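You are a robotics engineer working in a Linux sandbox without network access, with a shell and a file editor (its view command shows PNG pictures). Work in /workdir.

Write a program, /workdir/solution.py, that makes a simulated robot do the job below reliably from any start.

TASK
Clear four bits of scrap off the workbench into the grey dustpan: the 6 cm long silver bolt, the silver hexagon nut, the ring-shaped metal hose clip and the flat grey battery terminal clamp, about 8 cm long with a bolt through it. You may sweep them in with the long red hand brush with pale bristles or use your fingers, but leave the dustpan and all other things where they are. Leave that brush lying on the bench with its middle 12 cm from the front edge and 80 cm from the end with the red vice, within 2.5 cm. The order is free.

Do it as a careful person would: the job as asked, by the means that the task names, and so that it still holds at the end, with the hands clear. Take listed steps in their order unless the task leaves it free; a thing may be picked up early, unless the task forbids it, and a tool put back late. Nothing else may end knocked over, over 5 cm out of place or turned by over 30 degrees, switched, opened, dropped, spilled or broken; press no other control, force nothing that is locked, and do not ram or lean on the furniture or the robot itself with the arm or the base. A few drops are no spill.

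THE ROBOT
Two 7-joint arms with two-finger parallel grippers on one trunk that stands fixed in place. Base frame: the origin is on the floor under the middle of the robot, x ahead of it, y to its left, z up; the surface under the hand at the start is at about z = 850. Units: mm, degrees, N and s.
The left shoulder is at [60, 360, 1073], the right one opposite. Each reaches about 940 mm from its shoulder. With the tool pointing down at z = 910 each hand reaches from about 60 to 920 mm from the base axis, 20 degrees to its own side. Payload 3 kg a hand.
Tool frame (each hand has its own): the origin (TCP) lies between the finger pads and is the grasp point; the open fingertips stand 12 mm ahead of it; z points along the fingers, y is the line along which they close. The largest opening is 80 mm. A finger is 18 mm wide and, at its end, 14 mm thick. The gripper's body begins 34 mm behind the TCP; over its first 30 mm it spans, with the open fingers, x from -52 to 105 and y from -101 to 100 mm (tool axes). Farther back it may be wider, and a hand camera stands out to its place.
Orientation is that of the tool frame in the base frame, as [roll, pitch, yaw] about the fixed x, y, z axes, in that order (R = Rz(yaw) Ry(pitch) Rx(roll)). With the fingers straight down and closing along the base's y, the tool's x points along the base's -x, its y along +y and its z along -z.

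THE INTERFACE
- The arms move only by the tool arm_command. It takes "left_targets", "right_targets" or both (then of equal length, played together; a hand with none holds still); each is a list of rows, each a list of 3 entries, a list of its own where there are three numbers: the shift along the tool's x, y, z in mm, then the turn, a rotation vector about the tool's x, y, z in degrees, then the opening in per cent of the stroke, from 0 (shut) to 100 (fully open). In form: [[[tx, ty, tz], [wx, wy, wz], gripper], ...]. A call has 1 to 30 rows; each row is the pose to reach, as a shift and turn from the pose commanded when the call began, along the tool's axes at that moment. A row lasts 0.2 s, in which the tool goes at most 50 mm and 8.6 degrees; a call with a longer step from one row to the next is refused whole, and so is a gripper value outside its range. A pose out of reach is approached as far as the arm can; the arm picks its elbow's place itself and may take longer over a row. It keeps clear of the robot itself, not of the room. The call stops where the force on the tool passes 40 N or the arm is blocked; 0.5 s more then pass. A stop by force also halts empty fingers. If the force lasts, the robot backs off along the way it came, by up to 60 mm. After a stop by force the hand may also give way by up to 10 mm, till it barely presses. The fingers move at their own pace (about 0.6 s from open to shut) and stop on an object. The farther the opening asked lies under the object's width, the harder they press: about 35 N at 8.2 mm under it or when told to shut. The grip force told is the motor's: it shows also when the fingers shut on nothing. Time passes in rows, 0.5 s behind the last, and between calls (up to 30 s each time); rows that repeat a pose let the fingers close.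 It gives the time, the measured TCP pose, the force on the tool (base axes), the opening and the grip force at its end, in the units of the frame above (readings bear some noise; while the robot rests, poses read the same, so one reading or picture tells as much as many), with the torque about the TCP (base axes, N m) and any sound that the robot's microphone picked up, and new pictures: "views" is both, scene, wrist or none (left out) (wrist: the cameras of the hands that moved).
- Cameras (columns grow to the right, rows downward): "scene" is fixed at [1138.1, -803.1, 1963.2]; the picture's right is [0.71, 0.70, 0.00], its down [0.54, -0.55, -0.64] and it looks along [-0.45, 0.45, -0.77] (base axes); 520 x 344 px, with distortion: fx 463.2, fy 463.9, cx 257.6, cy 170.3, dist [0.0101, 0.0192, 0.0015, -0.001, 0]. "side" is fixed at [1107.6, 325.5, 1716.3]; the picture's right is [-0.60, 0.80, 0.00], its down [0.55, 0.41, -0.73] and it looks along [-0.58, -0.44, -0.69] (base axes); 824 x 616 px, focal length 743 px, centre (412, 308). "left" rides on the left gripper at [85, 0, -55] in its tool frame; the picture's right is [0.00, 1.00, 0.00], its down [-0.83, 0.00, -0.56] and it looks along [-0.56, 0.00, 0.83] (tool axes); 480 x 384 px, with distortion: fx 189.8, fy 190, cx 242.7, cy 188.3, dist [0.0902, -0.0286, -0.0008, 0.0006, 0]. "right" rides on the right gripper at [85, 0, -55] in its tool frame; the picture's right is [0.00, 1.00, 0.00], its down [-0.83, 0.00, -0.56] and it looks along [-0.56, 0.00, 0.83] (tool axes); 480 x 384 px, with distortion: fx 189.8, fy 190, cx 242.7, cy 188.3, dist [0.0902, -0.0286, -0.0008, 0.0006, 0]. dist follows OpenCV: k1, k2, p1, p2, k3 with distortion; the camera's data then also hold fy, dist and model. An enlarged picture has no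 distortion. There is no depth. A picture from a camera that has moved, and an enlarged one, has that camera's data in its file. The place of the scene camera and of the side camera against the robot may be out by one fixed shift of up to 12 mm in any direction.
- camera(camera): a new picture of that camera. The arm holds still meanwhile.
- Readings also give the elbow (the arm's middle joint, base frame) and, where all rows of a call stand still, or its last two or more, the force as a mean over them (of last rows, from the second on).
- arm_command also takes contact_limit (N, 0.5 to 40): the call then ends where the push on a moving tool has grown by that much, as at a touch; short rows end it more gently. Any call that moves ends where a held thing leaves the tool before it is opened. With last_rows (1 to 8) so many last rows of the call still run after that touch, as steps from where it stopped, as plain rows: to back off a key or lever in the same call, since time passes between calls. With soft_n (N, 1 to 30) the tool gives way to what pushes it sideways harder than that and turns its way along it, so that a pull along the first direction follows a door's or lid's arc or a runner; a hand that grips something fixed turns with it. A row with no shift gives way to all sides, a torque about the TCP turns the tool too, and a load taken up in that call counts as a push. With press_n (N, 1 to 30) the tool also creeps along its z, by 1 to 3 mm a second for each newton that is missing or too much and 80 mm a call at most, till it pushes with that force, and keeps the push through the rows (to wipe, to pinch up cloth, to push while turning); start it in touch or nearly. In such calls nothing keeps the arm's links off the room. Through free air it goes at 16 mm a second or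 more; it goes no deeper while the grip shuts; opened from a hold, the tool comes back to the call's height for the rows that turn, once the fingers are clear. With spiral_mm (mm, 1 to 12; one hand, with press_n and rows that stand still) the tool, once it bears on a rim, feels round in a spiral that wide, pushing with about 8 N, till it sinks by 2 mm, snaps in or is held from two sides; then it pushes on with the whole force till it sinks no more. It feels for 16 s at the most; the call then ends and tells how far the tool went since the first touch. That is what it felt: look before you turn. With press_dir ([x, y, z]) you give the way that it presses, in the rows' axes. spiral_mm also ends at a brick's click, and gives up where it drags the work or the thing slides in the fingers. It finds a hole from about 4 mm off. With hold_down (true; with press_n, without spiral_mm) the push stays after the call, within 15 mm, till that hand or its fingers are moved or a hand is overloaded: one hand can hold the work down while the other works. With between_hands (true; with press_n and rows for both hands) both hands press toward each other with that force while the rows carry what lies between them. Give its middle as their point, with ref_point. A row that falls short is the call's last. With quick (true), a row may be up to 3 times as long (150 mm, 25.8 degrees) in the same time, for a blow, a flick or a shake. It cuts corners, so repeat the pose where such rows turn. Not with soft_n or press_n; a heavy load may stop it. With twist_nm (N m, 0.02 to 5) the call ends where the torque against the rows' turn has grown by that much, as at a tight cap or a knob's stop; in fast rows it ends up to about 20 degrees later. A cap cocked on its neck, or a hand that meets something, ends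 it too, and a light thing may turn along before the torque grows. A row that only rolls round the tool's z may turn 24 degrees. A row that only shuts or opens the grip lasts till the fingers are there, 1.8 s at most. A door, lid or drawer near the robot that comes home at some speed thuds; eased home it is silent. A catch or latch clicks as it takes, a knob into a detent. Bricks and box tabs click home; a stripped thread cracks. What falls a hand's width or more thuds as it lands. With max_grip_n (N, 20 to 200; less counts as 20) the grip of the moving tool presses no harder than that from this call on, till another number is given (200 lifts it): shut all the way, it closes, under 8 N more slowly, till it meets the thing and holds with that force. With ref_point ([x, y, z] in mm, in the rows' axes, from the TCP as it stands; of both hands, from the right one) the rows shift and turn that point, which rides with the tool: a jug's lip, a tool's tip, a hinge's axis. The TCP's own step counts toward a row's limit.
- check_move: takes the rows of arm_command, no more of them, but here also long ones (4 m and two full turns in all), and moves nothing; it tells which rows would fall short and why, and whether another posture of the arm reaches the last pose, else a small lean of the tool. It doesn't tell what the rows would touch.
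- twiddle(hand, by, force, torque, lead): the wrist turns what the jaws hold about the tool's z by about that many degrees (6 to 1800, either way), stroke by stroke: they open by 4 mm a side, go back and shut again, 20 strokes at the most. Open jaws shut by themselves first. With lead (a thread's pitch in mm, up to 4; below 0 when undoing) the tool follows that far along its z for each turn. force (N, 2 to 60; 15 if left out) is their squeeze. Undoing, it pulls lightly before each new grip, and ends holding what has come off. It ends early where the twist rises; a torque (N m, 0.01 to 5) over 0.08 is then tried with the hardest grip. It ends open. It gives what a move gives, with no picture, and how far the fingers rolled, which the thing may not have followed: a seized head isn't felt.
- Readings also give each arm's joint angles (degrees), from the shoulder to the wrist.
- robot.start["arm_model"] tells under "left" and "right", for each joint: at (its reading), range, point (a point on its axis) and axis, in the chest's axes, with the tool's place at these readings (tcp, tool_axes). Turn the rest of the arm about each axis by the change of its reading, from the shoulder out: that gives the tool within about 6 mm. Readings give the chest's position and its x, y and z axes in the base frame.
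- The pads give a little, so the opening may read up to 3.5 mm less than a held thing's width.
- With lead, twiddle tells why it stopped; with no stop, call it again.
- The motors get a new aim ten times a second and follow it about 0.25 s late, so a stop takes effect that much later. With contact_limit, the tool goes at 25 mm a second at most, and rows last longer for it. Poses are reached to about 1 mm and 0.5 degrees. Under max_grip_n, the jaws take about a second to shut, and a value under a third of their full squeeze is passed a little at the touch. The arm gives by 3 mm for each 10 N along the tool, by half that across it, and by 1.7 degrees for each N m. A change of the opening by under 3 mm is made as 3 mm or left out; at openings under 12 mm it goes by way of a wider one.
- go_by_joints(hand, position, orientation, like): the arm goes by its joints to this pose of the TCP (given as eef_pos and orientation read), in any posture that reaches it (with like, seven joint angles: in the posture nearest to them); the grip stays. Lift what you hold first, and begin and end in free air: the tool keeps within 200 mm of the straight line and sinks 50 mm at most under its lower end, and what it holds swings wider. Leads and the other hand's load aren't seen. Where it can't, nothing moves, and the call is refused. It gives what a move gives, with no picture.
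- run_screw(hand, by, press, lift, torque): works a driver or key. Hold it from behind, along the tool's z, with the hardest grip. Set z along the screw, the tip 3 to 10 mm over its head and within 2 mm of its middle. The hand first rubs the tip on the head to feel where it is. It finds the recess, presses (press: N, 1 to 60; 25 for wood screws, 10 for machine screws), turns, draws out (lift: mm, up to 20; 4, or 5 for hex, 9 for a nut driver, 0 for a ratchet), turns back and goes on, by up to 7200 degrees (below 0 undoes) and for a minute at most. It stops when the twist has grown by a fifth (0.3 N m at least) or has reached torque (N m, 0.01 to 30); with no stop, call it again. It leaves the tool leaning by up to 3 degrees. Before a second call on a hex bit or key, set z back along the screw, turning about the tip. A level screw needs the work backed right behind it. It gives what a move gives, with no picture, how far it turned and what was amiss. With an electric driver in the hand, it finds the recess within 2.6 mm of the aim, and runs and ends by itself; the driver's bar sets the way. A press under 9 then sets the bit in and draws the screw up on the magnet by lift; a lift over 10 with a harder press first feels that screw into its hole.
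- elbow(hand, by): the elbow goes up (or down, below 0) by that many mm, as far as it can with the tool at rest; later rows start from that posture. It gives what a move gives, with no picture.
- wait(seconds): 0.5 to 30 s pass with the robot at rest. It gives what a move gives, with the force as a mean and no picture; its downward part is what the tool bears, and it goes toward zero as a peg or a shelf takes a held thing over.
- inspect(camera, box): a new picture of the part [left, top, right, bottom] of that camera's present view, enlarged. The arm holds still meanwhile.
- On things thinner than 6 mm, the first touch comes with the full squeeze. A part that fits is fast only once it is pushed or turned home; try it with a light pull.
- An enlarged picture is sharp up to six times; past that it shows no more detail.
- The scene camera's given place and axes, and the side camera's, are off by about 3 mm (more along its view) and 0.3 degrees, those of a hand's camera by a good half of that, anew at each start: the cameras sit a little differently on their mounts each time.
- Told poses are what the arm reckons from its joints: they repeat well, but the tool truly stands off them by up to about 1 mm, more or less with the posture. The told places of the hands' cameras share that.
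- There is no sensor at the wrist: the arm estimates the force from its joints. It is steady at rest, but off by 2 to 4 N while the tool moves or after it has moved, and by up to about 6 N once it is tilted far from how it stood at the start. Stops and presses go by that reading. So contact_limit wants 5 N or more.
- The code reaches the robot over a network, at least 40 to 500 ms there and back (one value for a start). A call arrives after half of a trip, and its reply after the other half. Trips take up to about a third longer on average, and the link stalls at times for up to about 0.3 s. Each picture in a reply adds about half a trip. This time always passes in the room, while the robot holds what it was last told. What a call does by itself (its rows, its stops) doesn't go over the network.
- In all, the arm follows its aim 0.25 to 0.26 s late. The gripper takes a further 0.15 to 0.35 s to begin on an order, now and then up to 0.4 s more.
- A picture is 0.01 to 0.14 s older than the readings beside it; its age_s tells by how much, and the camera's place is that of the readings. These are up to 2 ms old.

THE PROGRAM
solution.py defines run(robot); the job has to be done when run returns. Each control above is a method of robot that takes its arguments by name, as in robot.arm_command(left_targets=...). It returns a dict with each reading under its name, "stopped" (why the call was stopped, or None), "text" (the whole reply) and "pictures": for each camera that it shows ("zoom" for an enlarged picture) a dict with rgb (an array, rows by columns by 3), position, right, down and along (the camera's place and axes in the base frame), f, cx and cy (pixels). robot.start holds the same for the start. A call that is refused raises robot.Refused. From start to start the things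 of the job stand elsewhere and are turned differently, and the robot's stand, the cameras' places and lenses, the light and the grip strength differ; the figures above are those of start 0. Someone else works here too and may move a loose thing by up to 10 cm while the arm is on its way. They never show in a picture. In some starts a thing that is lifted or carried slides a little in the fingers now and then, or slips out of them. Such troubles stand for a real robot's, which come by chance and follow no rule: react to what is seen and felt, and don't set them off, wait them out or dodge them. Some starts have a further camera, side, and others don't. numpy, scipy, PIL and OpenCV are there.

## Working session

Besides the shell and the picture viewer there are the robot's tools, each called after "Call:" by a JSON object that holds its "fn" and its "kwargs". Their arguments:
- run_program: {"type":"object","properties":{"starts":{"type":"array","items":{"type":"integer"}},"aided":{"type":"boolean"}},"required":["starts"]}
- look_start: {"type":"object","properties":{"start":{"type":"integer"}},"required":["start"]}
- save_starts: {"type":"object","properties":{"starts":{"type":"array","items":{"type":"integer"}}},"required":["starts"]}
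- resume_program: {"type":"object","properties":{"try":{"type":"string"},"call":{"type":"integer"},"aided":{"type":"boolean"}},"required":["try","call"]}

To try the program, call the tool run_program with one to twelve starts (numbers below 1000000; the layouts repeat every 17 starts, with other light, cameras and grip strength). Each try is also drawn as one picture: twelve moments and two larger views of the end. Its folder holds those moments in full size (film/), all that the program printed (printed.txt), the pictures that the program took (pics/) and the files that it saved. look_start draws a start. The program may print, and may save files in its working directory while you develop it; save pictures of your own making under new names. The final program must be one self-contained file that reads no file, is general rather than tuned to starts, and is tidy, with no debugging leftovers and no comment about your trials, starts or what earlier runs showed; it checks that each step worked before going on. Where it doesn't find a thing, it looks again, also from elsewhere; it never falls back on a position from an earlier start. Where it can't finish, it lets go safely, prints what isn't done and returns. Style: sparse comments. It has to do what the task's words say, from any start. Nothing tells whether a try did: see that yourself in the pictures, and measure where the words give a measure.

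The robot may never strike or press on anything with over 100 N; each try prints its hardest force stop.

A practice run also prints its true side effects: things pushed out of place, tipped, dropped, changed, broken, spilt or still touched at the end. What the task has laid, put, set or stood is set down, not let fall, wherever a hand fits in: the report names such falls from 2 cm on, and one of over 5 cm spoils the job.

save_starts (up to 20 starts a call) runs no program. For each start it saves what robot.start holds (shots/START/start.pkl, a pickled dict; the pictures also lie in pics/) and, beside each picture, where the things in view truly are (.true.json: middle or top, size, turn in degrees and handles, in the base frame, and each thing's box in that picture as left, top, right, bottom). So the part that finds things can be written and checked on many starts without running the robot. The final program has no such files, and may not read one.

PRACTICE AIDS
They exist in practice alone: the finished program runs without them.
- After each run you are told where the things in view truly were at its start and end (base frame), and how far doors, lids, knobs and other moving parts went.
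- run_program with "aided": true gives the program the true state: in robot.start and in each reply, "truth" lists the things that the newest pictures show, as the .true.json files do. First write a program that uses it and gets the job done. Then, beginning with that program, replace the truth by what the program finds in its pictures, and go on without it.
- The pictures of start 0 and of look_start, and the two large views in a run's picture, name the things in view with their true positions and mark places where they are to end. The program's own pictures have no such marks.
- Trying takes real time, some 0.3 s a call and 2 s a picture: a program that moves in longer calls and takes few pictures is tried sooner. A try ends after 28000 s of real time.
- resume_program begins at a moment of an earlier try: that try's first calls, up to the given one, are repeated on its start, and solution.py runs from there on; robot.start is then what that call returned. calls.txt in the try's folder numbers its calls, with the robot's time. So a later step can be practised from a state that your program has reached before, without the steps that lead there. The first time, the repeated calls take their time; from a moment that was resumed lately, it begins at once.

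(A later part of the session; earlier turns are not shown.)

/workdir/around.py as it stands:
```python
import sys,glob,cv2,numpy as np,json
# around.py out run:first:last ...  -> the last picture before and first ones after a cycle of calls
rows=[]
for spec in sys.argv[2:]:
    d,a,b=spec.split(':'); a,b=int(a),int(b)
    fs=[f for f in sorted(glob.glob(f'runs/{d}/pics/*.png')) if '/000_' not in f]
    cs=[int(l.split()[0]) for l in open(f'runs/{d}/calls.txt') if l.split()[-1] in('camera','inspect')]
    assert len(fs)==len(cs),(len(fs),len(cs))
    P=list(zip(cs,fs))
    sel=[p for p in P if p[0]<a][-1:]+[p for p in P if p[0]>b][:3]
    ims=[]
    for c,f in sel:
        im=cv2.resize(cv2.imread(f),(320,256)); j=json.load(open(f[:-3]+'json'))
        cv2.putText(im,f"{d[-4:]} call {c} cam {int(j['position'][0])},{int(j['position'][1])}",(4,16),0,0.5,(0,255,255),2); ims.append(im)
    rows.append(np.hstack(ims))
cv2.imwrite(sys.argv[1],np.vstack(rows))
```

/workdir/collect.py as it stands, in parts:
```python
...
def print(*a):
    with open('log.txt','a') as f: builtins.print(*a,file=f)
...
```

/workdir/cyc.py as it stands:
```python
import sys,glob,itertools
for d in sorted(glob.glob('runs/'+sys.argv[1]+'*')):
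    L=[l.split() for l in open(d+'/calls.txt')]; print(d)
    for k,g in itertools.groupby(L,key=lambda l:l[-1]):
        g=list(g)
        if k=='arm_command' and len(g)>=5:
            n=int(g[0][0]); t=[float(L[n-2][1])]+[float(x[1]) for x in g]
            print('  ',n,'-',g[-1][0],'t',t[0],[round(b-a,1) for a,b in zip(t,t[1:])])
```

```bash
cd /workdir; python cyc.py 047; cat > chk047.py <<'E'
import numpy as np
D={3421:((782,-258),(560,-250),-90,[(641,-279),(610,-223),(577,-282),(497,-260)],(530,173)),
3422:((782,-358),(560,-350),-90,[(638,-377),(606,-393),(551,-374),(494,-359)],(530,69)),
3423:((732,-258),(510,-250),-90,[(508,-240),(493,-292),(555,-278),(446,-261)],(478,169)),
3424:((782,-308),(520,-344),100,[(579,-309),(433,-316),(519,-320),(458,-361)],(528,117)),
3425:((782,-258),(563,-212),90,[(642,-184),(610,-187),(564,-225),(500,-221)],(530,167)),
118406:((782,-358),(541,-421),98,[(614,-383),(568,-392),(579,-443),(478,-438)],(531,70)),
227319:((832,-358),(563,-394),102,[(635,-353),(527,-376),(575,-372),(497,-400)],(579,69)),
336242:((782,-308),(560,-300),-90,[(638,-330),(607,-327),(605,-266),(494,-307)],(527,122)),
445175:((782,-208),(531,-323),84,[(597,-306),(590,-358),(536,-301),(467,-306)],(531,216)),
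554108:((782,-358),(518,-411),96,[(592,-376),(562,-381),(514,-386),(452,-425)],(528,72)),
663041:((782,-308),(520,-344),100,[(579,-309),(434,-319),(520,-322),(458,-367)],(528,119)),
771974:((782,-258),(560,-250),-90,[(637,-280),(622,-224),(573,-285),(494,-261)],(528,173))}
for s,(c,p,yaw,E,b) in D.items():
    a=np.radians(yaw); R=np.array([[np.cos(a),-np.sin(a)],[np.sin(a),np.cos(a)]])
    o=(np.array(E)-p)@R
    print(s,'scrap max |along|,|across|',np.abs(o).max(0).round(),'brush off',np.hypot(b[0]-c[0]+252,b[1]-c[1]-428).round(1))
E
python chk047.py; python - <<'E'
import cv2,glob,numpy as np
ims=[]
for d in sorted(glob.glob('/workdir/runs/047_*')):
    im=cv2.imread(d+'/film.png'); h,w=im.shape[:2]; t=cv2.resize(im[int(h*.6):,:w//2],(480,300)); cv2.putText(t,d.split('start')[1],(20,24),0,0.8,(255,255,255),2); ims.append(t)
cv2.imwrite('/tmp/ends.png',np.vstack([np.hstack(ims[i:i+3]) for i in range(0,12,3)]))
E
```

```text
runs/047_start118406
   73 - 83 t 157.0 [12.5, 4.9, 1.9, 8.4, 5.5, 5.5, 1.9, 1.6, 1.7, 1.5, 3.5]
   92 - 102 t 227.0 [5.7, 5.6, 4.9, 1.7, 1.9, 5.5, 0.9, 1.5, 1.7, 1.5, 3.7]
   110 - 116 t 276.0 [4.6, 4.8, 1.7, 1.8, 3.6, 1.5, 2.5]
   126 - 136 t 312.4 [6.0, 5.1, 1.9, 1.4, 2.3, 1.5, 1.3, 1.6, 1.7, 1.5, 2.9]
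   145 - 155 t 355.3 [6.4, 5.1, 4.7, 2.2, 2.0, 5.6, 1.9, 2.0, 1.5, 1.5, 3.5]
   162 - 170 t 402.0 [6.6, 3.5, 1.7, 1.5, 2.6, 1.2, 1.7, 1.3, 4.0]
runs/047_start227319
   78 - 88 t 148.3 [12.1, 4.6, 1.6, 7.4, 5.4, 5.4, 2.2, 1.6, 1.6, 1.4, 3.6]
   96 - 104 t 212.5 [4.6, 4.8, 1.6, 1.6, 4.2, 1.4, 1.4, 1.4, 4.2]
   113 - 122 t 255.6 [6.2, 5.0, 4.8, 1.6, 1.8, 5.0, 1.2, 1.6, 1.3, 3.2]
   131 - 140 t 303.5 [6.4, 4.4, 4.8, 1.6, 1.7, 5.2, 1.8, 1.6, 1.4, 2.2]
   147 - 155 t 345.7 [6.1, 3.4, 1.6, 1.6, 3.0, 1.0, 1.6, 1.2, 4.0]
runs/047_start336242
   61 - 69 t 131.0 [12.4, 4.7, 1.7, 4.9, 3.5, 1.6, 1.7, 1.5, 3.7]
   75 - 84 t 183.0 [5.1, 4.9, 1.9, 1.7, 5.5, 3.5, 2.5, 1.7, 1.5, 4.0]
   93 - 102 t 234.8 [6.6, 4.5, 4.9, 1.8, 1.8, 5.2, 1.3, 1.7, 1.5, 2.3]
   109 - 118 t 279.6 [6.3, 5.1, 4.9, 1.6, 2.1, 5.3, 3.1, 1.7, 1.4, 3.7]
   125 - 133 t 326.0 [7.1, 3.5, 2.2, 1.7, 2.7, 1.0, 1.7, 1.3, 3.9]
runs/047_start3421
   45 - 53 t 96.2 [12.1, 4.6, 1.6, 5.0, 3.6, 1.6, 1.6, 1.4, 3.6]
   60 - 66 t 151.4 [5.9, 4.7, 4.8, 1.6, 1.8, 1.6, 3.4]
   73 - 82 t 194.4 [6.7, 4.4, 4.8, 1.6, 1.6, 5.4, 2.2, 1.6, 1.4, 4.0]
   89 - 99 t 244.9 [6.7, 5.1, 4.8, 2.1, 1.7, 5.4, 0.8, 1.7, 1.6, 1.4, 4.0]
   110 - 119 t 299.3 [7.0, 4.6, 4.6, 1.6, 1.7, 3.6, 2.8, 1.6, 1.4, 3.6]
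   128 - 136 t 344.9 [6.2, 4.1, 2.1, 1.6, 2.6, 1.0, 1.6, 1.3, 4.0]
runs/047_start3422
   75 - 83 t 164.3 [12.8, 4.8, 1.8, 5.1, 3.6, 1.7, 1.8, 1.7, 3.8]
   90 - 99 t 221.2 [6.3, 4.6, 4.9, 1.8, 1.8, 5.6, 2.4, 1.7, 1.6, 4.2]
   107 - 115 t 271.4 [5.2, 5.0, 1.8, 1.8, 4.2, 1.3, 1.8, 1.7, 2.4]
   124 - 133 t 314.3 [7.1, 4.7, 5.0, 1.8, 1.9, 5.6, 1.6, 1.8, 1.6, 2.3]
   140 - 148 t 358.8 [6.6, 3.6, 1.9, 1.7, 2.6, 1.1, 1.6, 1.4, 4.2]
runs/047_start3423
   49 - 57 t 101.9 [11.9, 4.6, 1.6, 5.1, 3.6, 1.6, 1.4, 1.4, 3.6]
   66 - 76 t 159.8 [6.8, 5.2, 4.8, 1.6, 1.8, 5.4, 1.6, 1.4, 1.4, 1.2, 3.0]
   84 - 92 t 209.4 [6.1, 4.8, 1.6, 1.7, 3.5, 1.6, 1.6, 1.4, 2.2]
   99 - 105 t 247.7 [6.5, 4.2, 4.5, 1.9, 1.7, 1.4, 2.8]
   121 - 129 t 293.4 [5.0, 4.8, 1.6, 1.6, 5.4, 2.4, 1.6, 1.4, 4.4]
   136 - 144 t 331.9 [6.8, 3.4, 1.8, 1.5, 2.6, 1.0, 1.6, 1.2, 4.0]
runs/047_start3424
   49 - 59 t 100.9 [11.7, 4.6, 1.7, 7.3, 5.4, 5.5, 2.2, 1.7, 1.6, 1.5, 3.4]
   67 - 75 t 165.3 [5.8, 4.8, 1.7, 1.6, 3.5, 1.4, 1.6, 1.5, 3.2]
   82 - 92 t 206.4 [6.2, 5.2, 4.9, 1.6, 1.7, 5.5, 1.0, 1.4, 1.7, 1.4, 2.2]
   101 - 110 t 256.1 [4.9, 4.9, 1.6, 1.5, 4.2, 1.9, 1.6, 1.5, 5.4, 2.6]
   117 - 125 t 297.1 [6.7, 3.5, 1.8, 1.9, 2.6, 1.0, 1.5, 1.2, 4.1]
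runs/047_start3425
   49 - 57 t 105.5 [12.0, 4.5, 1.7, 4.4, 3.7, 1.7, 1.5, 1.5, 4.2]
   64 - 73 t 163.0 [6.9, 4.7, 4.9, 1.7, 1.6, 3.5, 1.5, 1.7, 1.4, 3.9]
   79 - 84 t 209.3 [6.4, 4.9, 2.1, 1.9, 1.7, 2.6]
   90 - 96 t 243.3 [7.1, 4.9, 1.7, 1.6, 2.3, 1.5, 3.5]
   107 - 116 t 290.2 [5.8, 4.9, 1.9, 1.6, 4.5, 1.2, 1.7, 1.5, 5.1, 3.2]
   124 - 132 t 334.3 [6.9, 4.7, 2.2, 1.6, 2.0, 1.7, 1.5, 1.5, 3.4]
   139 - 147 t 370.4 [6.3, 3.5, 2.1, 1.6, 2.9, 1.1, 1.7, 1.3, 4.1]
runs/047_start445175
   48 - 58 t 95.5 [12.5, 4.6, 1.6, 6.9, 5.4, 5.4, 1.0, 1.6, 1.6, 1.4, 3.0]
   66 - 74 t 157.3 [6.1, 4.8, 1.6, 1.5, 3.5, 1.3, 1.6, 1.4, 4.2]
   80 - 88 t 195.4 [5.2, 4.8, 2.1, 1.6, 3.2, 1.4, 2.0, 1.4, 2.8]
   105 - 114 t 243.8 [33.8, 4.6, 4.8, 1.6, 12.8, 4.8, 1.2, 1.4, 1.3, 3.8]
   121 - 129 t 324.7 [6.0, 4.2, 1.5, 1.4, 2.6, 1.0, 1.6, 1.2, 4.0]
runs/047_start554108
   73 - 83 t 156.0 [12.3, 4.8, 1.7, 8.6, 5.5, 5.5, 2.0, 1.7, 1.5, 1.5, 3.5]
   91 - 99 t 223.3 [6.4, 4.9, 1.7, 1.8, 4.8, 1.3, 1.8, 1.5, 4.1]
   107 - 115 t 266.4 [4.8, 4.9, 1.8, 1.8, 4.5, 1.7, 1.7, 1.5, 2.4]
   122 - 128 t 305.3 [6.7, 5.3, 4.9, 2.1, 1.9, 1.7, 4.3]
   137 - 147 t 348.4 [6.5, 5.2, 4.7, 1.9, 2.0, 5.5, 1.3, 1.6, 1.5, 1.5, 2.9]
   154 - 162 t 393.2 [6.4, 3.5, 1.9, 1.8, 2.6, 1.1, 1.7, 1.3, 4.1]
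runs/047_start663041
   49 - 59 t 104.8 [12.5, 4.7, 1.7, 8.7, 5.6, 5.5, 2.2, 1.7, 1.7, 1.5, 3.5]
   67 - 75 t 171.7 [6.4, 4.9, 1.7, 1.6, 3.5, 1.8, 1.7, 1.5, 3.3]
   84 - 93 t 216.8 [5.1, 4.9, 1.7, 1.6, 4.4, 1.3, 1.6, 1.5, 5.5, 2.7]
   101 - 111 t 262.8 [6.2, 5.3, 4.9, 1.9, 1.7, 5.5, 1.1, 1.5, 1.7, 1.5, 2.2]
   118 - 126 t 308.3 [7.0, 3.4, 1.7, 1.7, 2.7, 1.1, 1.4, 1.4, 4.0]
runs/047_start771974
   49 - 57 t 125.1 [13.4, 5.0, 2.0, 5.4, 3.8, 2.5, 2.0, 1.9, 4.1]
   64 - 74 t 187.9 [6.4, 5.3, 5.2, 2.1, 2.2, 5.8, 1.5, 2.6, 2.0, 1.8, 4.5]
   83 - 93 t 250.8 [7.0, 5.3, 5.2, 2.5, 2.2, 5.9, 1.3, 1.9, 2.0, 1.8, 4.4]
   102 - 111 t 310.3 [7.8, 5.1, 5.0, 2.1, 2.2, 3.9, 2.8, 2.0, 1.9, 4.0]
   118 - 126 t 360.2 [7.6, 3.8, 2.2, 2.0, 3.1, 1.4, 2.0, 1.7, 4.4]
3421 scrap max |along|,|across| [32. 81.] brush off 3.0
3422 scrap max |along|,|across| [43. 78.] brush off 1.0
3423 scrap max |along|,|across| [42. 64.] brush off 2.2
3424 scrap max |along|,|across| [43. 81.] brush off 3.6
3425 scrap max |along|,|across| [28. 79.] brush off 3.0
118406 scrap max |along|,|across| [27. 78.] brush off 1.0
227319 scrap max |along|,|across| [25. 79.] brush off 1.4
336242 scrap max |along|,|across| [34. 78.] brush off 3.6
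445175 scrap max |along|,|across| [29. 65.] brush off 4.1
554108 scrap max |along|,|across| [27. 77.] brush off 2.8
663041 scrap max |along|,|across| [40. 80.] brush off 2.2
771974 scrap max |along|,|across| [35. 77.] brush off 3.6
```

View /tmp/ends.png

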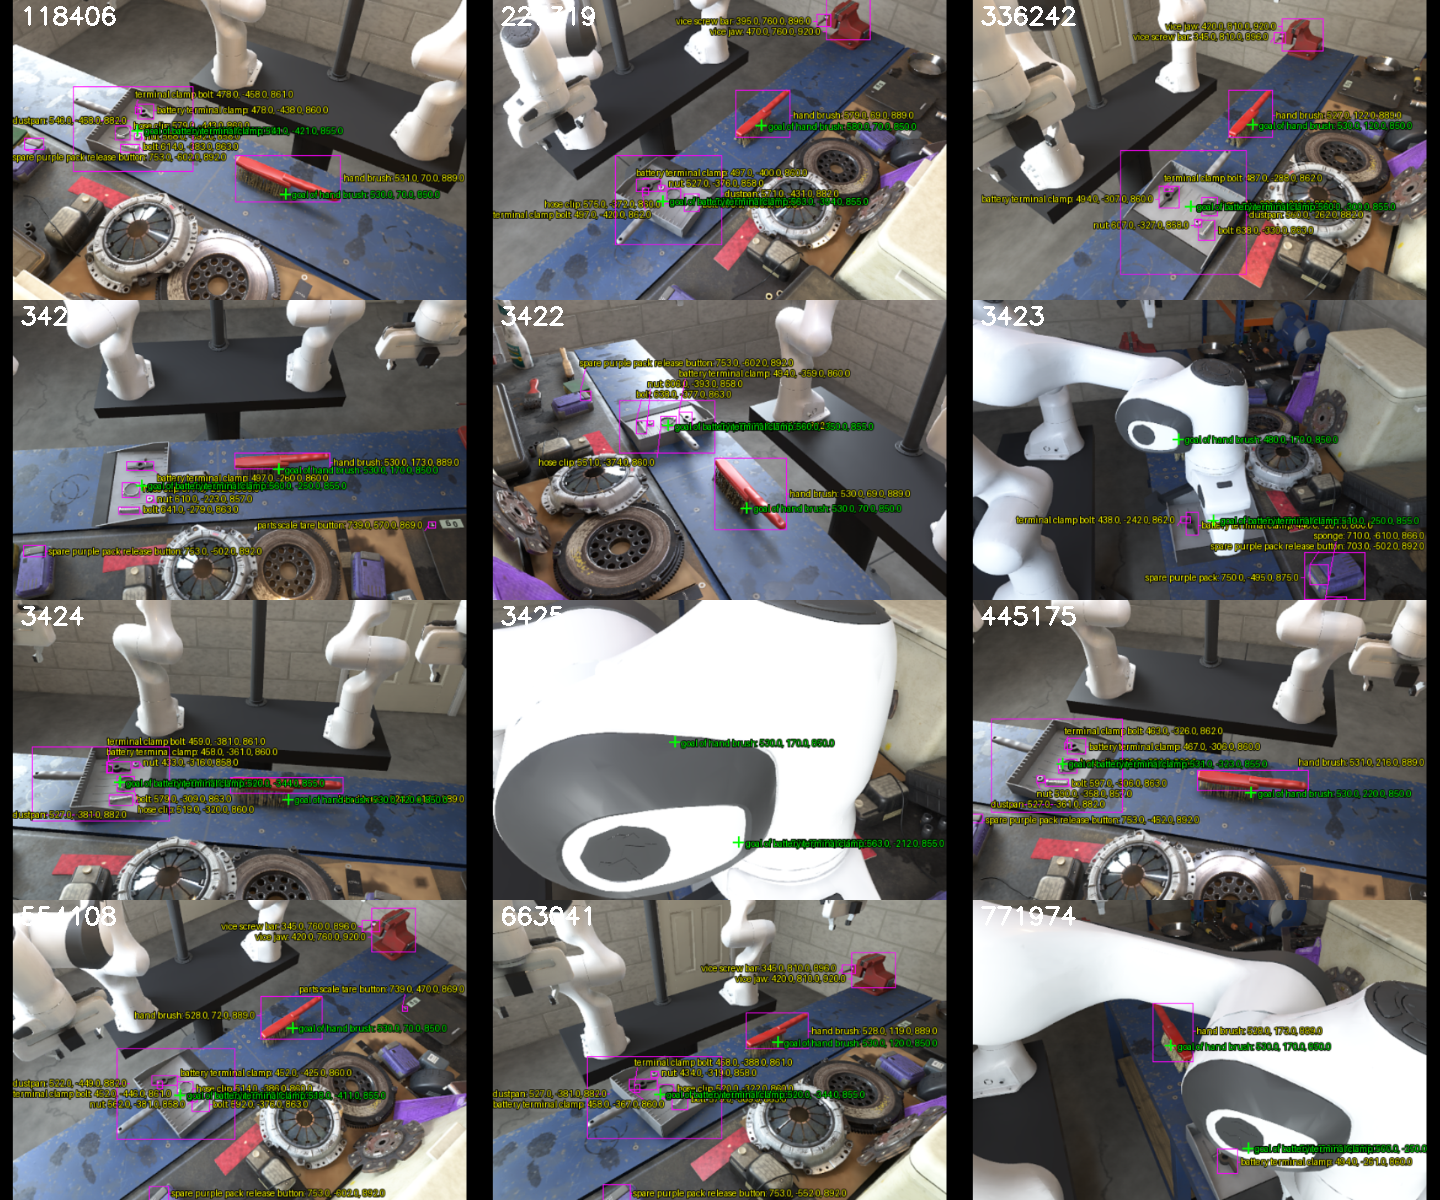

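```bash
cd /workdir && python around.py /tmp/a.png 047_start118406:110:116 047_start3421:60:66 047_start3423:99:105 047_start3425:79:84 047_start3425:90:96 047_start554108:122:128 && cmp solution.py old/final_v3.py && cat > solution.py <<'E'
def run(robot):
    s = robot.start
    print('PROBE', {k: s[k] for k in ('t', 'stopped', 'left_eef_pos', 'left_width', 'right_eef_pos', 'right_width')})
E
```

```text
(no output)
```

View /tmp/a.png

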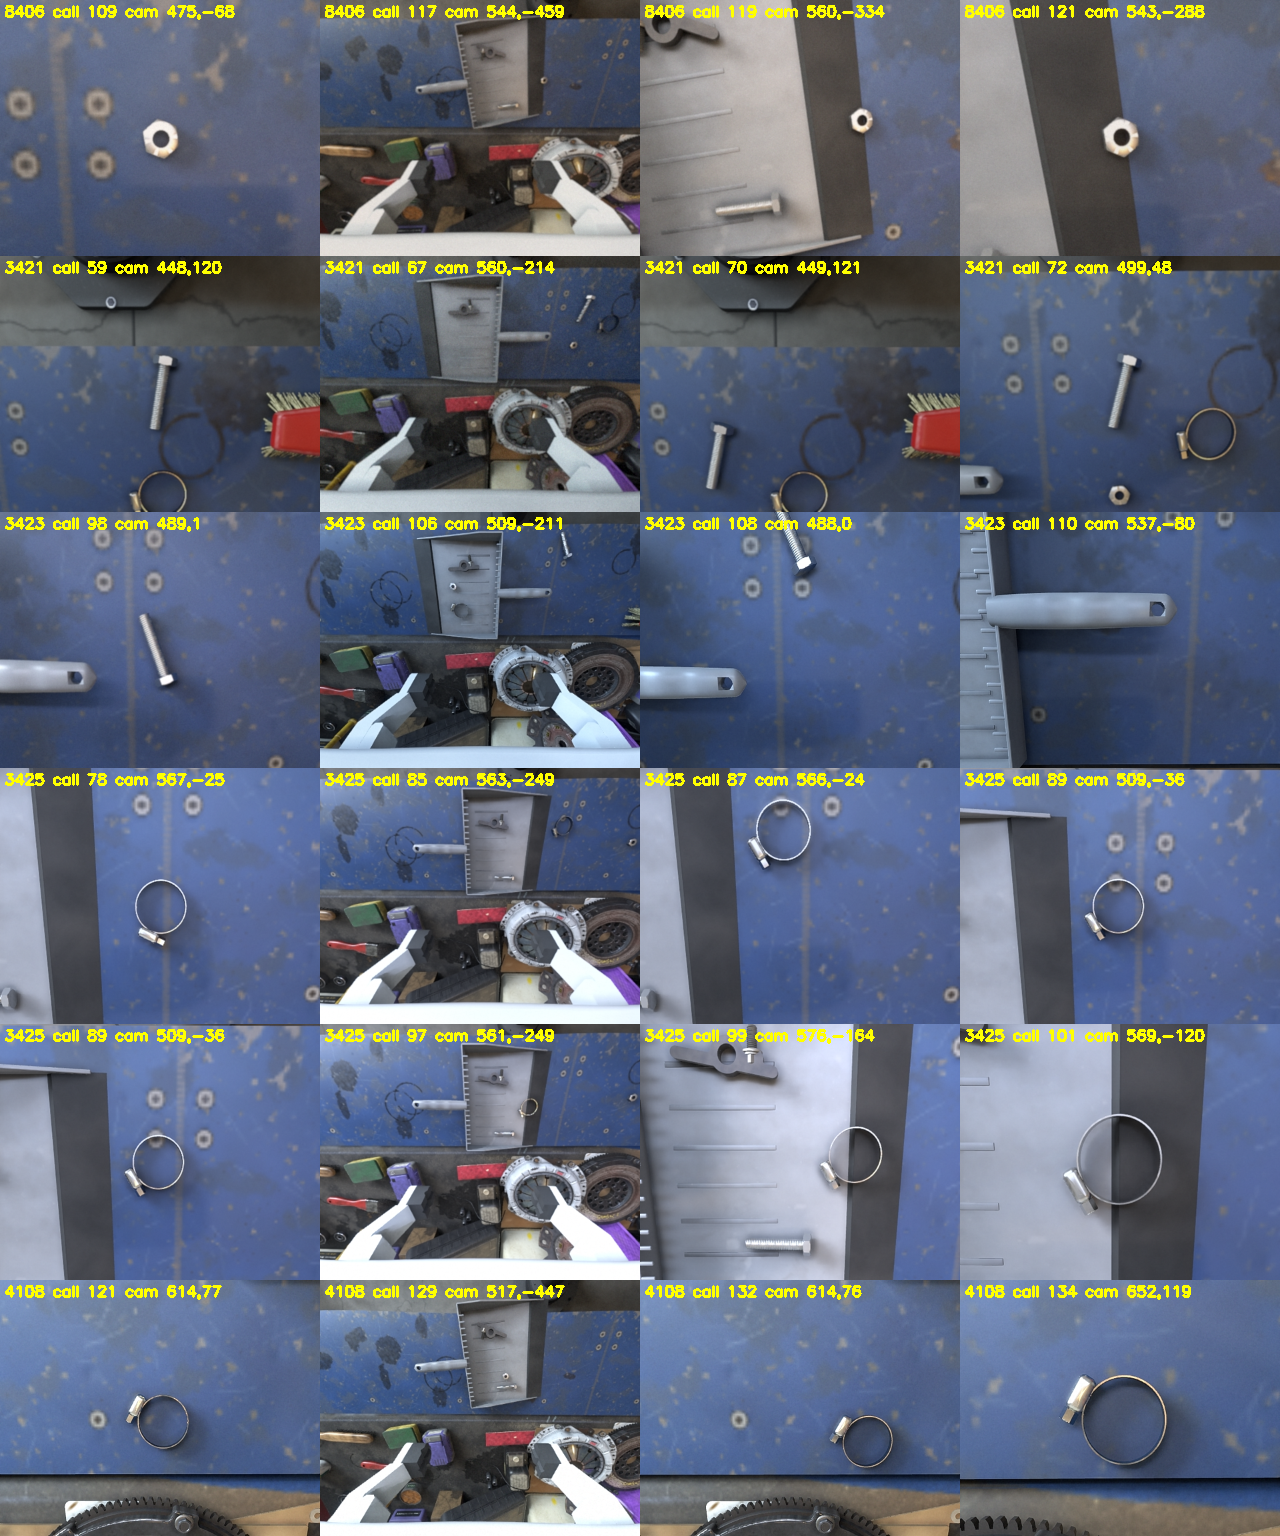

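Call:
{"fn": "resume_program", "kwargs": {"try": "047_start118406", "call": 114}}

```text
start 118406: the program ran to its end; ended at 293 s after 0 calls; force stops 0; side effects: none; picture: runs/048_start118406/film.png
truly, at the start (base frame, mm): bolt middle [457.0, 79.0, 859.0], turned -8.0 degrees; dustpan top [541.0, -421.0, 855.0], turned 98.0 degrees; nut middle [477.0, -68.0, 854.0], turned -171.0 degrees; hose clip middle [656.0, 135.0, 856.0], turned -149.0 degrees; battery terminal clamp middle [782.0, -358.0, 859.0], turned -98.0 degrees; hand brush middle [527.0, 242.0, 889.0], turned -90.0 degrees; workbench top top [930.0, -120.0, 850.0], turned -90.0 degrees; dustpan middle [546.0, -458.0, 882.0], turned 98.0 degrees; plastic tag middle [731.0, -219.0, 851.0], turned -90.0 degrees; round cream release button middle [824.0, -336.0, 900.0], slid to -0.0 (shut 0.0, open 4.0); terminal clamp bolt middle [781.0, -338.0, 861.0], turned to -0.0 degrees (shut 0.0, open 720.0); red box flap middle [777.0, -340.0, 851.0], turned -90.0 degrees; pressure plate middle [836.0, -161.0, 894.0], turned -90.0 degrees; small washer middle [724.0, 210.0, 853.0], turned -90.0 degrees; cover bolt middle [720.0, 86.0, 884.0], turned -90.0 degrees; purple battery pack release button middle [823.0, 266.0, 895.0], slid to -0.0 (shut 0.0, open 3.0)
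truly, at the end (base frame, mm): bolt middle [614.0, -383.0, 863.0], turned -84.0 degrees; dustpan top [541.0, -421.0, 855.0], turned 98.0 degrees; nut middle [545.0, -288.0, 855.0], turned -172.0 degrees; hose clip middle [656.0, 135.0, 856.0], turned -149.0 degrees; battery terminal clamp middle [478.0, -438.0, 860.0], turned 80.0 degrees; hand brush middle [527.0, 242.0, 889.0], turned -90.0 degrees; workbench top top [930.0, -120.0, 850.0], turned -90.0 degrees; dustpan middle [546.0, -458.0, 882.0], turned 98.0 degrees; terminal clamp bolt middle [478.0, -458.0, 861.0], turned to -0.0 degrees (shut 0.0, open 720.0); plastic tag middle [731.0, -219.0, 851.0], turned -90.0 degrees; red box flap middle [777.0, -340.0, 851.0], turned -90.0 degrees; round cream release button middle [824.0, -336.0, 900.0], slid to -0.0 (shut 0.0, open 4.0); dusty battery pack middle [875.0, -327.0, 884.0], turned -85.0 degrees; pressure plate middle [836.0, -161.0, 894.0], turned -90.0 degrees; spare purple pack release button middle [753.0, -602.0, 892.0], slid to -0.0 (shut 0.0, open 3.0); black wire offcut middle [905.0, -379.0, 880.0]
truly, parts that move: round cream release button slides from 0 (shut) to 4 (open) mm: -0 at the start, -0 to -0 on the way, -0 at the end; terminal clamp bolt turns from 0 (shut) to 720 (open) degrees: -0 at the start, -0 to -0 on the way, -0 at the end; purple battery pack release button slides from 0 (shut) to 3 (open) mm: -0 at the start, -0 to -0 on the way, -0 at the end; black card end turns from 0 (shut) to 150 (open) degrees: 0 at the start, 0 to 0 on the way, 0 at the end; parts scale tare button slides from 0 (shut) to 2 (open) mm: -0 at the start, -0 to -0 on the way, -0 at the end; vice jaw slides from 0 (shut) to 80 (open) mm: 0 at the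 start, 0 to 0 on the way, 0 at the end; vice screw bar turns from 0 (shut) to 200 (open) degrees: 0 at the start, 0 to 0 on the way, 0 at the end; spare purple pack release button slides from 0 (shut) to 3 (open) mm: -0 at the start, -0 to -0 on the way, -0 at the end
PROBE {'t': 292.5, 'stopped': 'stopped in row 15 (right hand): the held thing left the tool; the commanded pose is now the measured one', 'left_eef_pos': [431.3, 479.9, 1179.6], 'left_width': 80.0, 'right_eef_pos': [559.3, -334.8, 883.6], 'right_width': 0.0}
```

Call:
{"fn": "resume_program", "kwargs": {"try": "047_start3425", "call": 94}}

```text
start 3425: the program ran to its end; ended at 261 s after 0 calls; force stops 0; side effects: none; picture: runs/049_start3425/film.png
truly, at the start (base frame, mm): bolt middle [535.0, 69.0, 859.0], turned -134.0 degrees; dustpan top [563.0, -212.0, 855.0], turned 90.0 degrees; nut middle [551.0, 147.0, 854.0], turned 173.0 degrees; hose clip middle [570.0, -27.0, 856.0], turned 65.0 degrees; battery terminal clamp middle [782.0, -258.0, 859.0], turned -98.0 degrees; hand brush middle [638.0, 351.0, 889.0], turned -90.0 degrees; workbench top top [930.0, -20.0, 850.0], turned -90.0 degrees; dustpan middle [563.0, -250.0, 882.0], turned 90.0 degrees; round cream release button middle [824.0, -236.0, 900.0], slid to -0.0 (shut 0.0, open 4.0); plastic tag middle [731.0, -119.0, 851.0], turned -90.0 degrees; terminal clamp bolt middle [781.0, -238.0, 861.0], turned to -0.0 degrees (shut 0.0, open 720.0); red box flap middle [777.0, -240.0, 851.0], turned -90.0 degrees; cover bolt middle [720.0, 186.0, 884.0], turned -90.0 degrees; pressure plate middle [836.0, -61.0, 894.0], turned -90.0 degrees; dusty battery pack middle [875.0, -227.0, 884.0], turned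 -85.0 degrees; small washer middle [724.0, 310.0, 853.0], turned -90.0 degrees
truly, at the end (base frame, mm): bolt middle [642.0, -184.0, 863.0], turned -91.0 degrees; dustpan top [563.0, -212.0, 855.0], turned 90.0 degrees; nut middle [551.0, 147.0, 854.0], turned 173.0 degrees; hose clip middle [572.0, -124.0, 862.0], turned 30.0 degrees; battery terminal clamp middle [500.0, -221.0, 860.0], turned -93.0 degrees; hand brush middle [638.0, 351.0, 889.0], turned -90.0 degrees; dustpan middle [563.0, -250.0, 882.0], turned 90.0 degrees; terminal clamp bolt middle [497.0, -201.0, 862.0], turned to 0.0 degrees (shut 0.0, open 720.0); plastic tag middle [731.0, -119.0, 851.0], turned -90.0 degrees; red box flap middle [777.0, -240.0, 851.0], turned -90.0 degrees; round cream release button middle [824.0, -236.0, 900.0], slid to -0.0 (shut 0.0, open 4.0); pressure plate middle [836.0, -61.0, 894.0], turned -90.0 degrees; cover bolt middle [752.0, 66.0, 884.0], turned -90.0 degrees; dusty battery pack middle [875.0, -227.0, 884.0], turned -85.0 degrees; plastic tag middle [730.0, 115.0, 851.0], turned -90.0 degrees; black wire offcut middle [905.0, -279.0, 880.0]
truly, parts that move: round cream release button slides from 0 (shut) to 4 (open) mm: -0 at the start, -0 to -0 on the way, -0 at the end; terminal clamp bolt turns from 0 (shut) to 720 (open) degrees: -0 at the start, -0 to -0 on the way, 0 at the end; spare purple pack release button slides from 0 (shut) to 3 (open) mm: -0 at the start, -0 to -0 on the way, -0 at the end; black card end turns from 0 (shut) to 150 (open) degrees: 0 at the start, 0 to 0 on the way, 0 at the end; parts scale tare button slides from 0 (shut) to 2 (open) mm: -0 at the start, -0 to -0 on the way, -0 at the end; vice jaw slides from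 0 (shut) to 80 (open) mm: 0 at the start, 0 to 0 on the way, 0 at the end; vice screw bar turns from 0 (shut) to 200 (open) degrees: 0 at the start, 0 to 0 on the way, 0 at the end; purple battery pack release button slides from 0 (shut) to 3 (open) mm: -0 at the start, -0 to -0 on the way, -0 at the end
PROBE {'t': 260.9, 'stopped': 'stopped in row 8 (right hand): the held thing left the tool; the commanded pose is now the measured one', 'left_eef_pos': [430.0, 479.8, 1179.1], 'left_width': 79.9, 'right_eef_pos': [576.1, -164.7, 887.6], 'right_width': 0.0}
```

Call:
{"fn": "resume_program", "kwargs": {"try": "047_start3425", "call": 81}}

```text
start 3425: the program ran to its end; ended at 223 s after 0 calls; force stops 0; side effects: none; picture: runs/050_start3425/film.png
truly, at the start (base frame, mm): bolt middle [535.0, 69.0, 859.0], turned -134.0 degrees; dustpan top [563.0, -212.0, 855.0], turned 90.0 degrees; nut middle [551.0, 147.0, 854.0], turned 173.0 degrees; hose clip middle [570.0, -27.0, 856.0], turned 65.0 degrees; battery terminal clamp middle [782.0, -258.0, 859.0], turned -98.0 degrees; hand brush middle [638.0, 351.0, 889.0], turned -90.0 degrees; workbench top top [930.0, -20.0, 850.0], turned -90.0 degrees; dustpan middle [563.0, -250.0, 882.0], turned 90.0 degrees; round cream release button middle [824.0, -236.0, 900.0], slid to -0.0 (shut 0.0, open 4.0); plastic tag middle [731.0, -119.0, 851.0], turned -90.0 degrees; terminal clamp bolt middle [781.0, -238.0, 861.0], turned to -0.0 degrees (shut 0.0, open 720.0); red box flap middle [777.0, -240.0, 851.0], turned -90.0 degrees; cover bolt middle [720.0, 186.0, 884.0], turned -90.0 degrees; pressure plate middle [836.0, -61.0, 894.0], turned -90.0 degrees; dusty battery pack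 middle [875.0, -227.0, 884.0], turned -85.0 degrees; small washer middle [724.0, 310.0, 853.0], turned -90.0 degrees
truly, at the end (base frame, mm): bolt middle [642.0, -184.0, 863.0], turned -91.0 degrees; dustpan top [563.0, -212.0, 855.0], turned 90.0 degrees; nut middle [551.0, 147.0, 854.0], turned 173.0 degrees; hose clip middle [511.0, -42.0, 856.0], turned 31.0 degrees; battery terminal clamp middle [500.0, -221.0, 860.0], turned -93.0 degrees; hand brush middle [638.0, 351.0, 889.0], turned -90.0 degrees; dustpan middle [563.0, -250.0, 882.0], turned 90.0 degrees; terminal clamp bolt middle [497.0, -201.0, 862.0], turned to 0.0 degrees (shut 0.0, open 720.0); plastic tag middle [731.0, -119.0, 851.0], turned -90.0 degrees; cover bolt middle [752.0, 66.0, 884.0], turned -90.0 degrees; plastic tag middle [730.0, 115.0, 851.0], turned -90.0 degrees; cover bolt middle [720.0, 186.0, 884.0], turned -90.0 degrees; pressure plate middle [836.0, -61.0, 894.0], turned -90.0 degrees; red box flap middle [777.0, -240.0, 851.0], turned -90.0 degrees; cardboard sheet middle [875.0, 63.0, 855.0], turned -90.0 degrees; flywheel middle [841.0, 154.0, 875.0], turned -90.0 degrees
truly, parts that move: round cream release button slides from 0 (shut) to 4 (open) mm: -0 at the start, -0 to -0 on the way, -0 at the end; terminal clamp bolt turns from 0 (shut) to 720 (open) degrees: -0 at the start, -0 to -0 on the way, 0 at the end; spare purple pack release button slides from 0 (shut) to 3 (open) mm: -0 at the start, -0 to -0 on the way, -0 at the end; black card end turns from 0 (shut) to 150 (open) degrees: 0 at the start, 0 to 0 on the way, 0 at the end; parts scale tare button slides from 0 (shut) to 2 (open) mm: -0 at the start, -0 to -0 on the way, -0 at the end; vice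 jaw slides from 0 (shut) to 80 (open) mm: 0 at the start, 0 to 0 on the way, 0 at the end; vice screw bar turns from 0 (shut) to 200 (open) degrees: 0 at the start, 0 to 0 on the way, 0 at the end; purple battery pack release button slides from 0 (shut) to 3 (open) mm: -0 at the start, -0 to -0 on the way, -0 at the end
PROBE {'t': 222.7, 'stopped': None, 'left_eef_pos': [429.9, 480.1, 1179.1], 'left_width': 79.9, 'right_eef_pos': [566.7, -25.0, 863.9], 'right_width': 0.0}
```

Call:
{"fn": "resume_program", "kwargs": {"try": "047_start3421", "call": 63}}

```text
start 3421: the program ran to its end; ended at 168 s after 0 calls; force stops 0; side effects: none; picture: runs/051_start3421/film.png
truly, at the start (base frame, mm): bolt middle [446.0, 122.0, 859.0], turned -10.0 degrees; dustpan top [560.0, -250.0, 855.0], turned -90.0 degrees; nut middle [584.0, 47.0, 854.0], turned 158.0 degrees; hose clip middle [532.0, 120.0, 856.0], turned 13.0 degrees; battery terminal clamp middle [782.0, -258.0, 859.0], turned -98.0 degrees; hand brush middle [472.0, 347.0, 889.0], turned -90.0 degrees; cover bolt middle [720.0, 186.0, 884.0], turned -90.0 degrees; small washer middle [724.0, 310.0, 853.0], turned -90.0 degrees; black card end middle [765.0, 318.0, 853.0], turned to 0.0 degrees (shut 0.0, open 150.0); cover bolt middle [809.0, 275.0, 884.0], turned -90.0 degrees; dustpan middle [560.0, -212.0, 882.0], turned -90.0 degrees; purple battery pack release button middle [823.0, 366.0, 895.0], slid to -0.0 (shut 0.0, open 3.0); plastic tag middle [730.0, 115.0, 851.0], turned -90.0 degrees; cover bolt middle [753.0, 66.0, 884.0], turned -90.0 degrees; flattened wiper sleeve middle [831.0, 316.0, 853.0], turned -90.0 degrees; plastic tag middle [731.0, -119.0,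 851.0], turned -90.0 degrees
truly, at the end (base frame, mm): bolt middle [497.0, 49.0, 859.0], turned -16.0 degrees; dustpan top [560.0, -250.0, 855.0], turned -90.0 degrees; nut middle [584.0, 47.0, 854.0], turned 158.0 degrees; hose clip middle [532.0, 120.0, 856.0], turned 13.0 degrees; battery terminal clamp middle [497.0, -260.0, 860.0], turned -78.0 degrees; hand brush middle [472.0, 347.0, 889.0], turned -90.0 degrees; cover bolt middle [720.0, 186.0, 884.0], turned -90.0 degrees; plastic tag middle [730.0, 115.0, 851.0], turned -90.0 degrees; cover bolt middle [752.0, 66.0, 884.0], turned -90.0 degrees; small washer middle [724.0, 310.0, 853.0], turned -90.0 degrees; terminal clamp bolt middle [489.0, -242.0, 862.0], turned to -0.0 degrees (shut 0.0, open 720.0); plastic tag middle [731.0, -119.0, 851.0], turned -90.0 degrees; black card end middle [764.0, 318.0, 853.0], turned to 0.0 degrees (shut 0.0, open 150.0); dustpan middle [560.0, -212.0, 882.0], turned -90.0 degrees; cover bolt middle [808.0, 275.0, 884.0], turned -90.0 degrees; flywheel middle [841.0, 154.0, 875.0], turned -90.0 degrees
truly, parts that move: black card end turns from 0 (shut) to 150 (open) degrees: 0 at the start, 0 to 0 on the way, 0 at the end; purple battery pack release button slides from 0 (shut) to 3 (open) mm: -0 at the start, -0 to -0 on the way, -0 at the end; parts scale tare button slides from 0 (shut) to 2 (open) mm: -0 at the start, -0 to -0 on the way, -0 at the end; vice jaw slides from 0 (shut) to 80 (open) mm: 0 at the start, 0 to 0 on the way, 0 at the end; vice screw bar turns from 0 (shut) to 200 (open) degrees: 0 at the start, 0 to 0 on the way, 0 at the end; spare purple pack release button slides from 0 (shut) to 3 (open) mm: -0 at the start, -0 to -0 on the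 way, -0 at the end; round cream release button slides from 0 (shut) to 4 (open) mm: -0 at the start, -0 to -0 on the way, -0 at the end; terminal clamp bolt turns from 0 (shut) to 720 (open) degrees: -0 at the start, -0 to -0 on the way, -0 at the end
PROBE {'t': 168.4, 'stopped': None, 'left_eef_pos': [430.4, 480.8, 1178.6], 'left_width': 80.0, 'right_eef_pos': [441.5, 122.1, 863.4], 'right_width': 0.0}
```

Call:
{"fn": "resume_program", "kwargs": {"try": "047_start3423", "call": 102}}

```text
start 3423: the program ran to its end; ended at 265 s after 0 calls; force stops 0; side effects: none; picture: runs/052_start3423/film.png
truly, at the start (base frame, mm): bolt middle [491.0, 2.0, 859.0], turned -160.0 degrees; dustpan top [510.0, -250.0, 855.0], turned -90.0 degrees; nut middle [431.0, -12.0, 854.0], turned 32.0 degrees; hose clip middle [462.0, 105.0, 856.0], turned -40.0 degrees; battery terminal clamp middle [732.0, -258.0, 859.0], turned -98.0 degrees; hand brush middle [581.0, 337.0, 889.0], turned -90.0 degrees; cover bolt middle [670.0, 186.0, 884.0], turned -90.0 degrees; cover bolt middle [703.0, 66.0, 884.0], turned -90.0 degrees; plastic tag middle [680.0, 115.0, 851.0], turned -90.0 degrees; small washer middle [674.0, 310.0, 853.0], turned -90.0 degrees; cover bolt middle [759.0, 275.0, 884.0], turned -90.0 degrees; black card end middle [715.0, 318.0, 853.0], turned to 0.0 degrees (shut 0.0, open 150.0); dustpan middle [510.0, -212.0, 882.0], turned -90.0 degrees; round cream release button middle [774.0, -236.0, 900.0], slid to -0.0 (shut 0.0, open 4.0); flywheel middle [791.0, 154.0, 875.0], turned -90.0 degrees; purple battery pack release button middle [773.0, 366.0, 895.0], slid to -0.0 (shut 0.0, open 3.0)
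truly, at the end (base frame, mm): bolt middle [403.0, -9.0, 859.0], turned -156.0 degrees; dustpan top [510.0, -250.0, 855.0], turned -90.0 degrees; nut middle [493.0, -292.0, 858.0], turned 30.0 degrees; hose clip middle [555.0, -278.0, 860.0], turned -28.0 degrees; battery terminal clamp middle [446.0, -261.0, 860.0], turned -77.0 degrees; hand brush middle [581.0, 337.0, 889.0], turned -90.0 degrees; plastic tag middle [680.0, 115.0, 851.0], turned -90.0 degrees; cover bolt middle [702.0, 66.0, 884.0], turned -90.0 degrees; plastic tag middle [681.0, -119.0, 851.0], turned -90.0 degrees; terminal clamp bolt middle [438.0, -242.0, 862.0], turned to -0.0 degrees (shut 0.0, open 720.0); dustpan middle [510.0, -212.0, 882.0], turned -90.0 degrees; cover bolt middle [670.0, 186.0, 884.0], turned -90.0 degrees; pressure plate middle [786.0, -61.0, 894.0], turned -90.0 degrees; flywheel middle [791.0, 154.0, 875.0], turned -90.0 degrees; cardboard sheet middle [825.0, 63.0, 855.0], turned -90.0 degrees; red box flap middle [727.0, -240.0, 851.0], turned -90.0 degrees
truly, parts that move: black card end turns from 0 (shut) to 150 (open) degrees: 0 at the start, 0 to 0 on the way, 0 at the end; round cream release button slides from 0 (shut) to 4 (open) mm: -0 at the start, -0 to -0 on the way, -0 at the end; purple battery pack release button slides from 0 (shut) to 3 (open) mm: -0 at the start, -0 to -0 on the way, -0 at the end; spare purple pack release button slides from 0 (shut) to 3 (open) mm: -0 at the start, -0 to -0 on the way, -0 at the end; parts scale tare button slides from 0 (shut) to 2 (open) mm: -0 at the start, -0 to -0 on the way, -0 at the end; vice jaw slides from 0 (shut) to 80 (open) mm: 0 at the start, 0 to 0 on the way, 0 at the end; terminal clamp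 bolt turns from 0 (shut) to 720 (open) degrees: -0 at the start, -0 to -0 on the way, -0 at the end
PROBE {'t': 264.8, 'stopped': None, 'left_eef_pos': [432.0, 480.3, 1178.9], 'left_width': 80.1, 'right_eef_pos': [494.7, 1.6, 865.6], 'right_width': 0.0}
```

Call:
{"fn": "resume_program", "kwargs": {"try": "047_start554108", "call": 125}}

```text
start 554108: the program ran to its end; ended at 324 s after 0 calls; force stops 0; side effects: none; picture: runs/053_start554108/film.png
truly, at the start (base frame, mm): bolt middle [465.0, -13.0, 859.0], turned -97.0 degrees; dustpan top [518.0, -411.0, 855.0], turned 96.0 degrees; nut middle [589.0, -58.0, 854.0], turned 141.0 degrees; hose clip middle [639.0, 65.0, 856.0], turned -31.0 degrees; battery terminal clamp middle [782.0, -358.0, 859.0], turned -98.0 degrees; hand brush middle [509.0, 246.0, 889.0], turned -90.0 degrees; workbench top top [930.0, -120.0, 850.0], turned -90.0 degrees; cover bolt middle [720.0, 86.0, 884.0], turned -90.0 degrees; small washer middle [724.0, 210.0, 853.0], turned -90.0 degrees; cover bolt middle [809.0, 175.0, 884.0], turned -90.0 degrees; purple battery pack release button middle [823.0, 266.0, 895.0], slid to -0.0 (shut 0.0, open 3.0); black card end middle [765.0, 218.0, 853.0], turned to 0.0 degrees (shut 0.0, open 150.0); dustpan middle [522.0, -449.0, 882.0], turned 96.0 degrees; flattened wiper sleeve middle [831.0, 216.0, 853.0], turned -90.0 degrees; purple battery pack middle [869.0, 256.0, 878.0], turned -102.0 degrees; plastic tag middle [730.0, 15.0, 851.0], turned -90.0 degrees
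truly, at the end (base frame, mm): bolt middle [592.0, -376.0, 863.0], turned -86.0 degrees; dustpan top [518.0, -411.0, 855.0], turned 96.0 degrees; nut middle [562.0, -381.0, 858.0], turned 125.0 degrees; hose clip middle [655.0, 118.0, 856.0], turned -31.0 degrees; battery terminal clamp middle [452.0, -425.0, 860.0], turned 78.0 degrees; hand brush middle [509.0, 246.0, 889.0], turned -90.0 degrees; cover bolt middle [720.0, 86.0, 884.0], turned -90.0 degrees; plastic tag middle [730.0, 15.0, 851.0], turned -90.0 degrees; cover bolt middle [752.0, -34.0, 884.0], turned -90.0 degrees; small washer middle [724.0, 210.0, 853.0], turned -90.0 degrees; black card end middle [764.0, 218.0, 853.0], turned to 0.0 degrees (shut 0.0, open 150.0); flywheel middle [841.0, 54.0, 875.0], turned -90.0 degrees; cover bolt middle [808.0, 175.0, 884.0], turned -90.0 degrees; oily cardboard middle [865.0, 75.0, 851.0], turned -90.0 degrees; flattened wiper sleeve middle [830.0, 216.0, 853.0], turned -90.0 degrees; cardboard sheet middle [875.0, -37.0, 855.0], turned -90.0 degrees
truly, parts that move: purple battery pack release button slides from 0 (shut) to 3 (open) mm: -0 at the start, -0 to -0 on the way, -0 at the end; black card end turns from 0 (shut) to 150 (open) degrees: 0 at the start, 0 to 0 on the way, 0 at the end; vice jaw slides from 0 (shut) to 80 (open) mm: 0 at the start, 0 to 0 on the way, 0 at the end; parts scale tare button slides from 0 (shut) to 2 (open) mm: -0 at the start, -0 to -0 on the way, -0 at the end; spare purple pack release button slides from 0 (shut) to 3 (open) mm: -0 at the start, -0 to -0 on the way, -0 at the end; round cream release button slides from 0 (shut) to 4 (open) mm: -0 at the start, -0 to -0 on the way, -0 at the end; terminal clamp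 bolt turns from 0 (shut) to 720 (open) degrees: -0 at the start, -0 to -0 on the way, -0 at the end; black card end turns from 0 (shut) to 150 (open) degrees: 0 at the start, 0 to 0 on the way, 0 at the end
PROBE {'t': 324.3, 'stopped': None, 'left_eef_pos': [429.2, 479.7, 1179.3], 'left_width': 80.1, 'right_eef_pos': [638.6, 65.1, 863.6], 'right_width': 0.0}
```

Call:
{"fn": "resume_program", "kwargs": {"try": "046_start3411", "call": 73}}

```text
start 3411: the program ran to its end; ended at 177 s after 0 calls; force stops 0; side effects: none; picture: runs/054_start3411/film.png
truly, at the start (base frame, mm): bolt middle [453.0, -47.0, 859.0], turned -39.0 degrees; dustpan top [494.0, -373.0, 855.0], turned -88.0 degrees; nut middle [527.0, 76.0, 854.0], turned -102.0 degrees; hose clip middle [540.0, -20.0, 856.0], turned 84.0 degrees; battery terminal clamp middle [732.0, -308.0, 859.0], turned -98.0 degrees; hand brush middle [608.0, 271.0, 889.0], turned -90.0 degrees; workbench top top [880.0, -70.0, 850.0], turned -90.0 degrees; round cream release button middle [774.0, -286.0, 900.0], slid to -0.0 (shut 0.0, open 4.0); terminal clamp bolt middle [731.0, -288.0, 861.0], turned to -0.0 degrees (shut 0.0, open 720.0); dustpan middle [493.0, -335.0, 882.0], turned -88.0 degrees; red box flap middle [727.0, -290.0, 851.0], turned -90.0 degrees; cover bolt middle [670.0, 136.0, 884.0], turned -90.0 degrees; plastic tag middle [681.0, -169.0, 851.0], turned -90.0 degrees; cover bolt middle [759.0, 225.0, 884.0], turned -90.0 degrees; dusty battery pack middle [825.0, -277.0, 884.0], turned -85.0 degrees; pressure plate middle [786.0, -111.0, 894.0], turned -90.0 degrees
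truly, at the end (base frame, mm): bolt middle [454.0, -47.0, 859.0], turned -41.0 degrees; dustpan top [494.0, -373.0, 855.0], turned -88.0 degrees; nut middle [527.0, 76.0, 854.0], turned -102.0 degrees; hose clip middle [540.0, -20.0, 856.0], turned 84.0 degrees; battery terminal clamp middle [431.0, -385.0, 860.0], turned -75.0 degrees; hand brush middle [608.0, 271.0, 889.0], turned -90.0 degrees; workbench top top [880.0, -70.0, 850.0], turned -90.0 degrees; plastic tag middle [680.0, 65.0, 851.0], turned -90.0 degrees; cover bolt middle [702.0, 16.0, 884.0], turned -90.0 degrees; plastic tag middle [681.0, -169.0, 851.0], turned -90.0 degrees; cover bolt middle [670.0, 136.0, 884.0], turned -90.0 degrees; terminal clamp bolt middle [422.0, -367.0, 862.0], turned to -0.0 degrees (shut 0.0, open 720.0); dustpan middle [493.0, -335.0, 882.0], turned -88.0 degrees; pressure plate middle [786.0, -111.0, 894.0], turned -90.0 degrees; red box flap middle [727.0, -290.0, 851.0], turned -90.0 degrees; flywheel middle [791.0, 104.0, 875.0], turned -90.0 degrees
truly, parts that move: round cream release button slides from 0 (shut) to 4 (open) mm: -0 at the start, -0 to -0 on the way, -0 at the end; terminal clamp bolt turns from 0 (shut) to 720 (open) degrees: -0 at the start, -0 to -0 on the way, -0 at the end; purple battery pack release button slides from 0 (shut) to 3 (open) mm: -0 at the start, -0 to -0 on the way, -0 at the end; black card end turns from 0 (shut) to 150 (open) degrees: 0 at the start, 0 to 0 on the way, 0 at the end; parts scale tare button slides from 0 (shut) to 2 (open) mm: -0 at the start, -0 to -0 on the way, -0 at the end; vice jaw slides from 0 (shut) to 80 (open) mm: 0 at the start, 0 to 0 on the way, 0 at the end; spare purple pack release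 button slides from 0 (shut) to 3 (open) mm: -0 at the start, -0 to -0 on the way, -0 at the end; vice screw bar turns from 0 (shut) to 200 (open) degrees: 0 at the start, 0 to 0 on the way, 0 at the end
PROBE {'t': 176.4, 'stopped': 'stopped in row 1 (right hand): the held thing left the tool; the commanded pose is now the measured one', 'left_eef_pos': [428.6, 479.5, 1180.2], 'left_width': 80.1, 'right_eef_pos': [462.0, -51.5, 880.8], 'right_width': 0.0}
```

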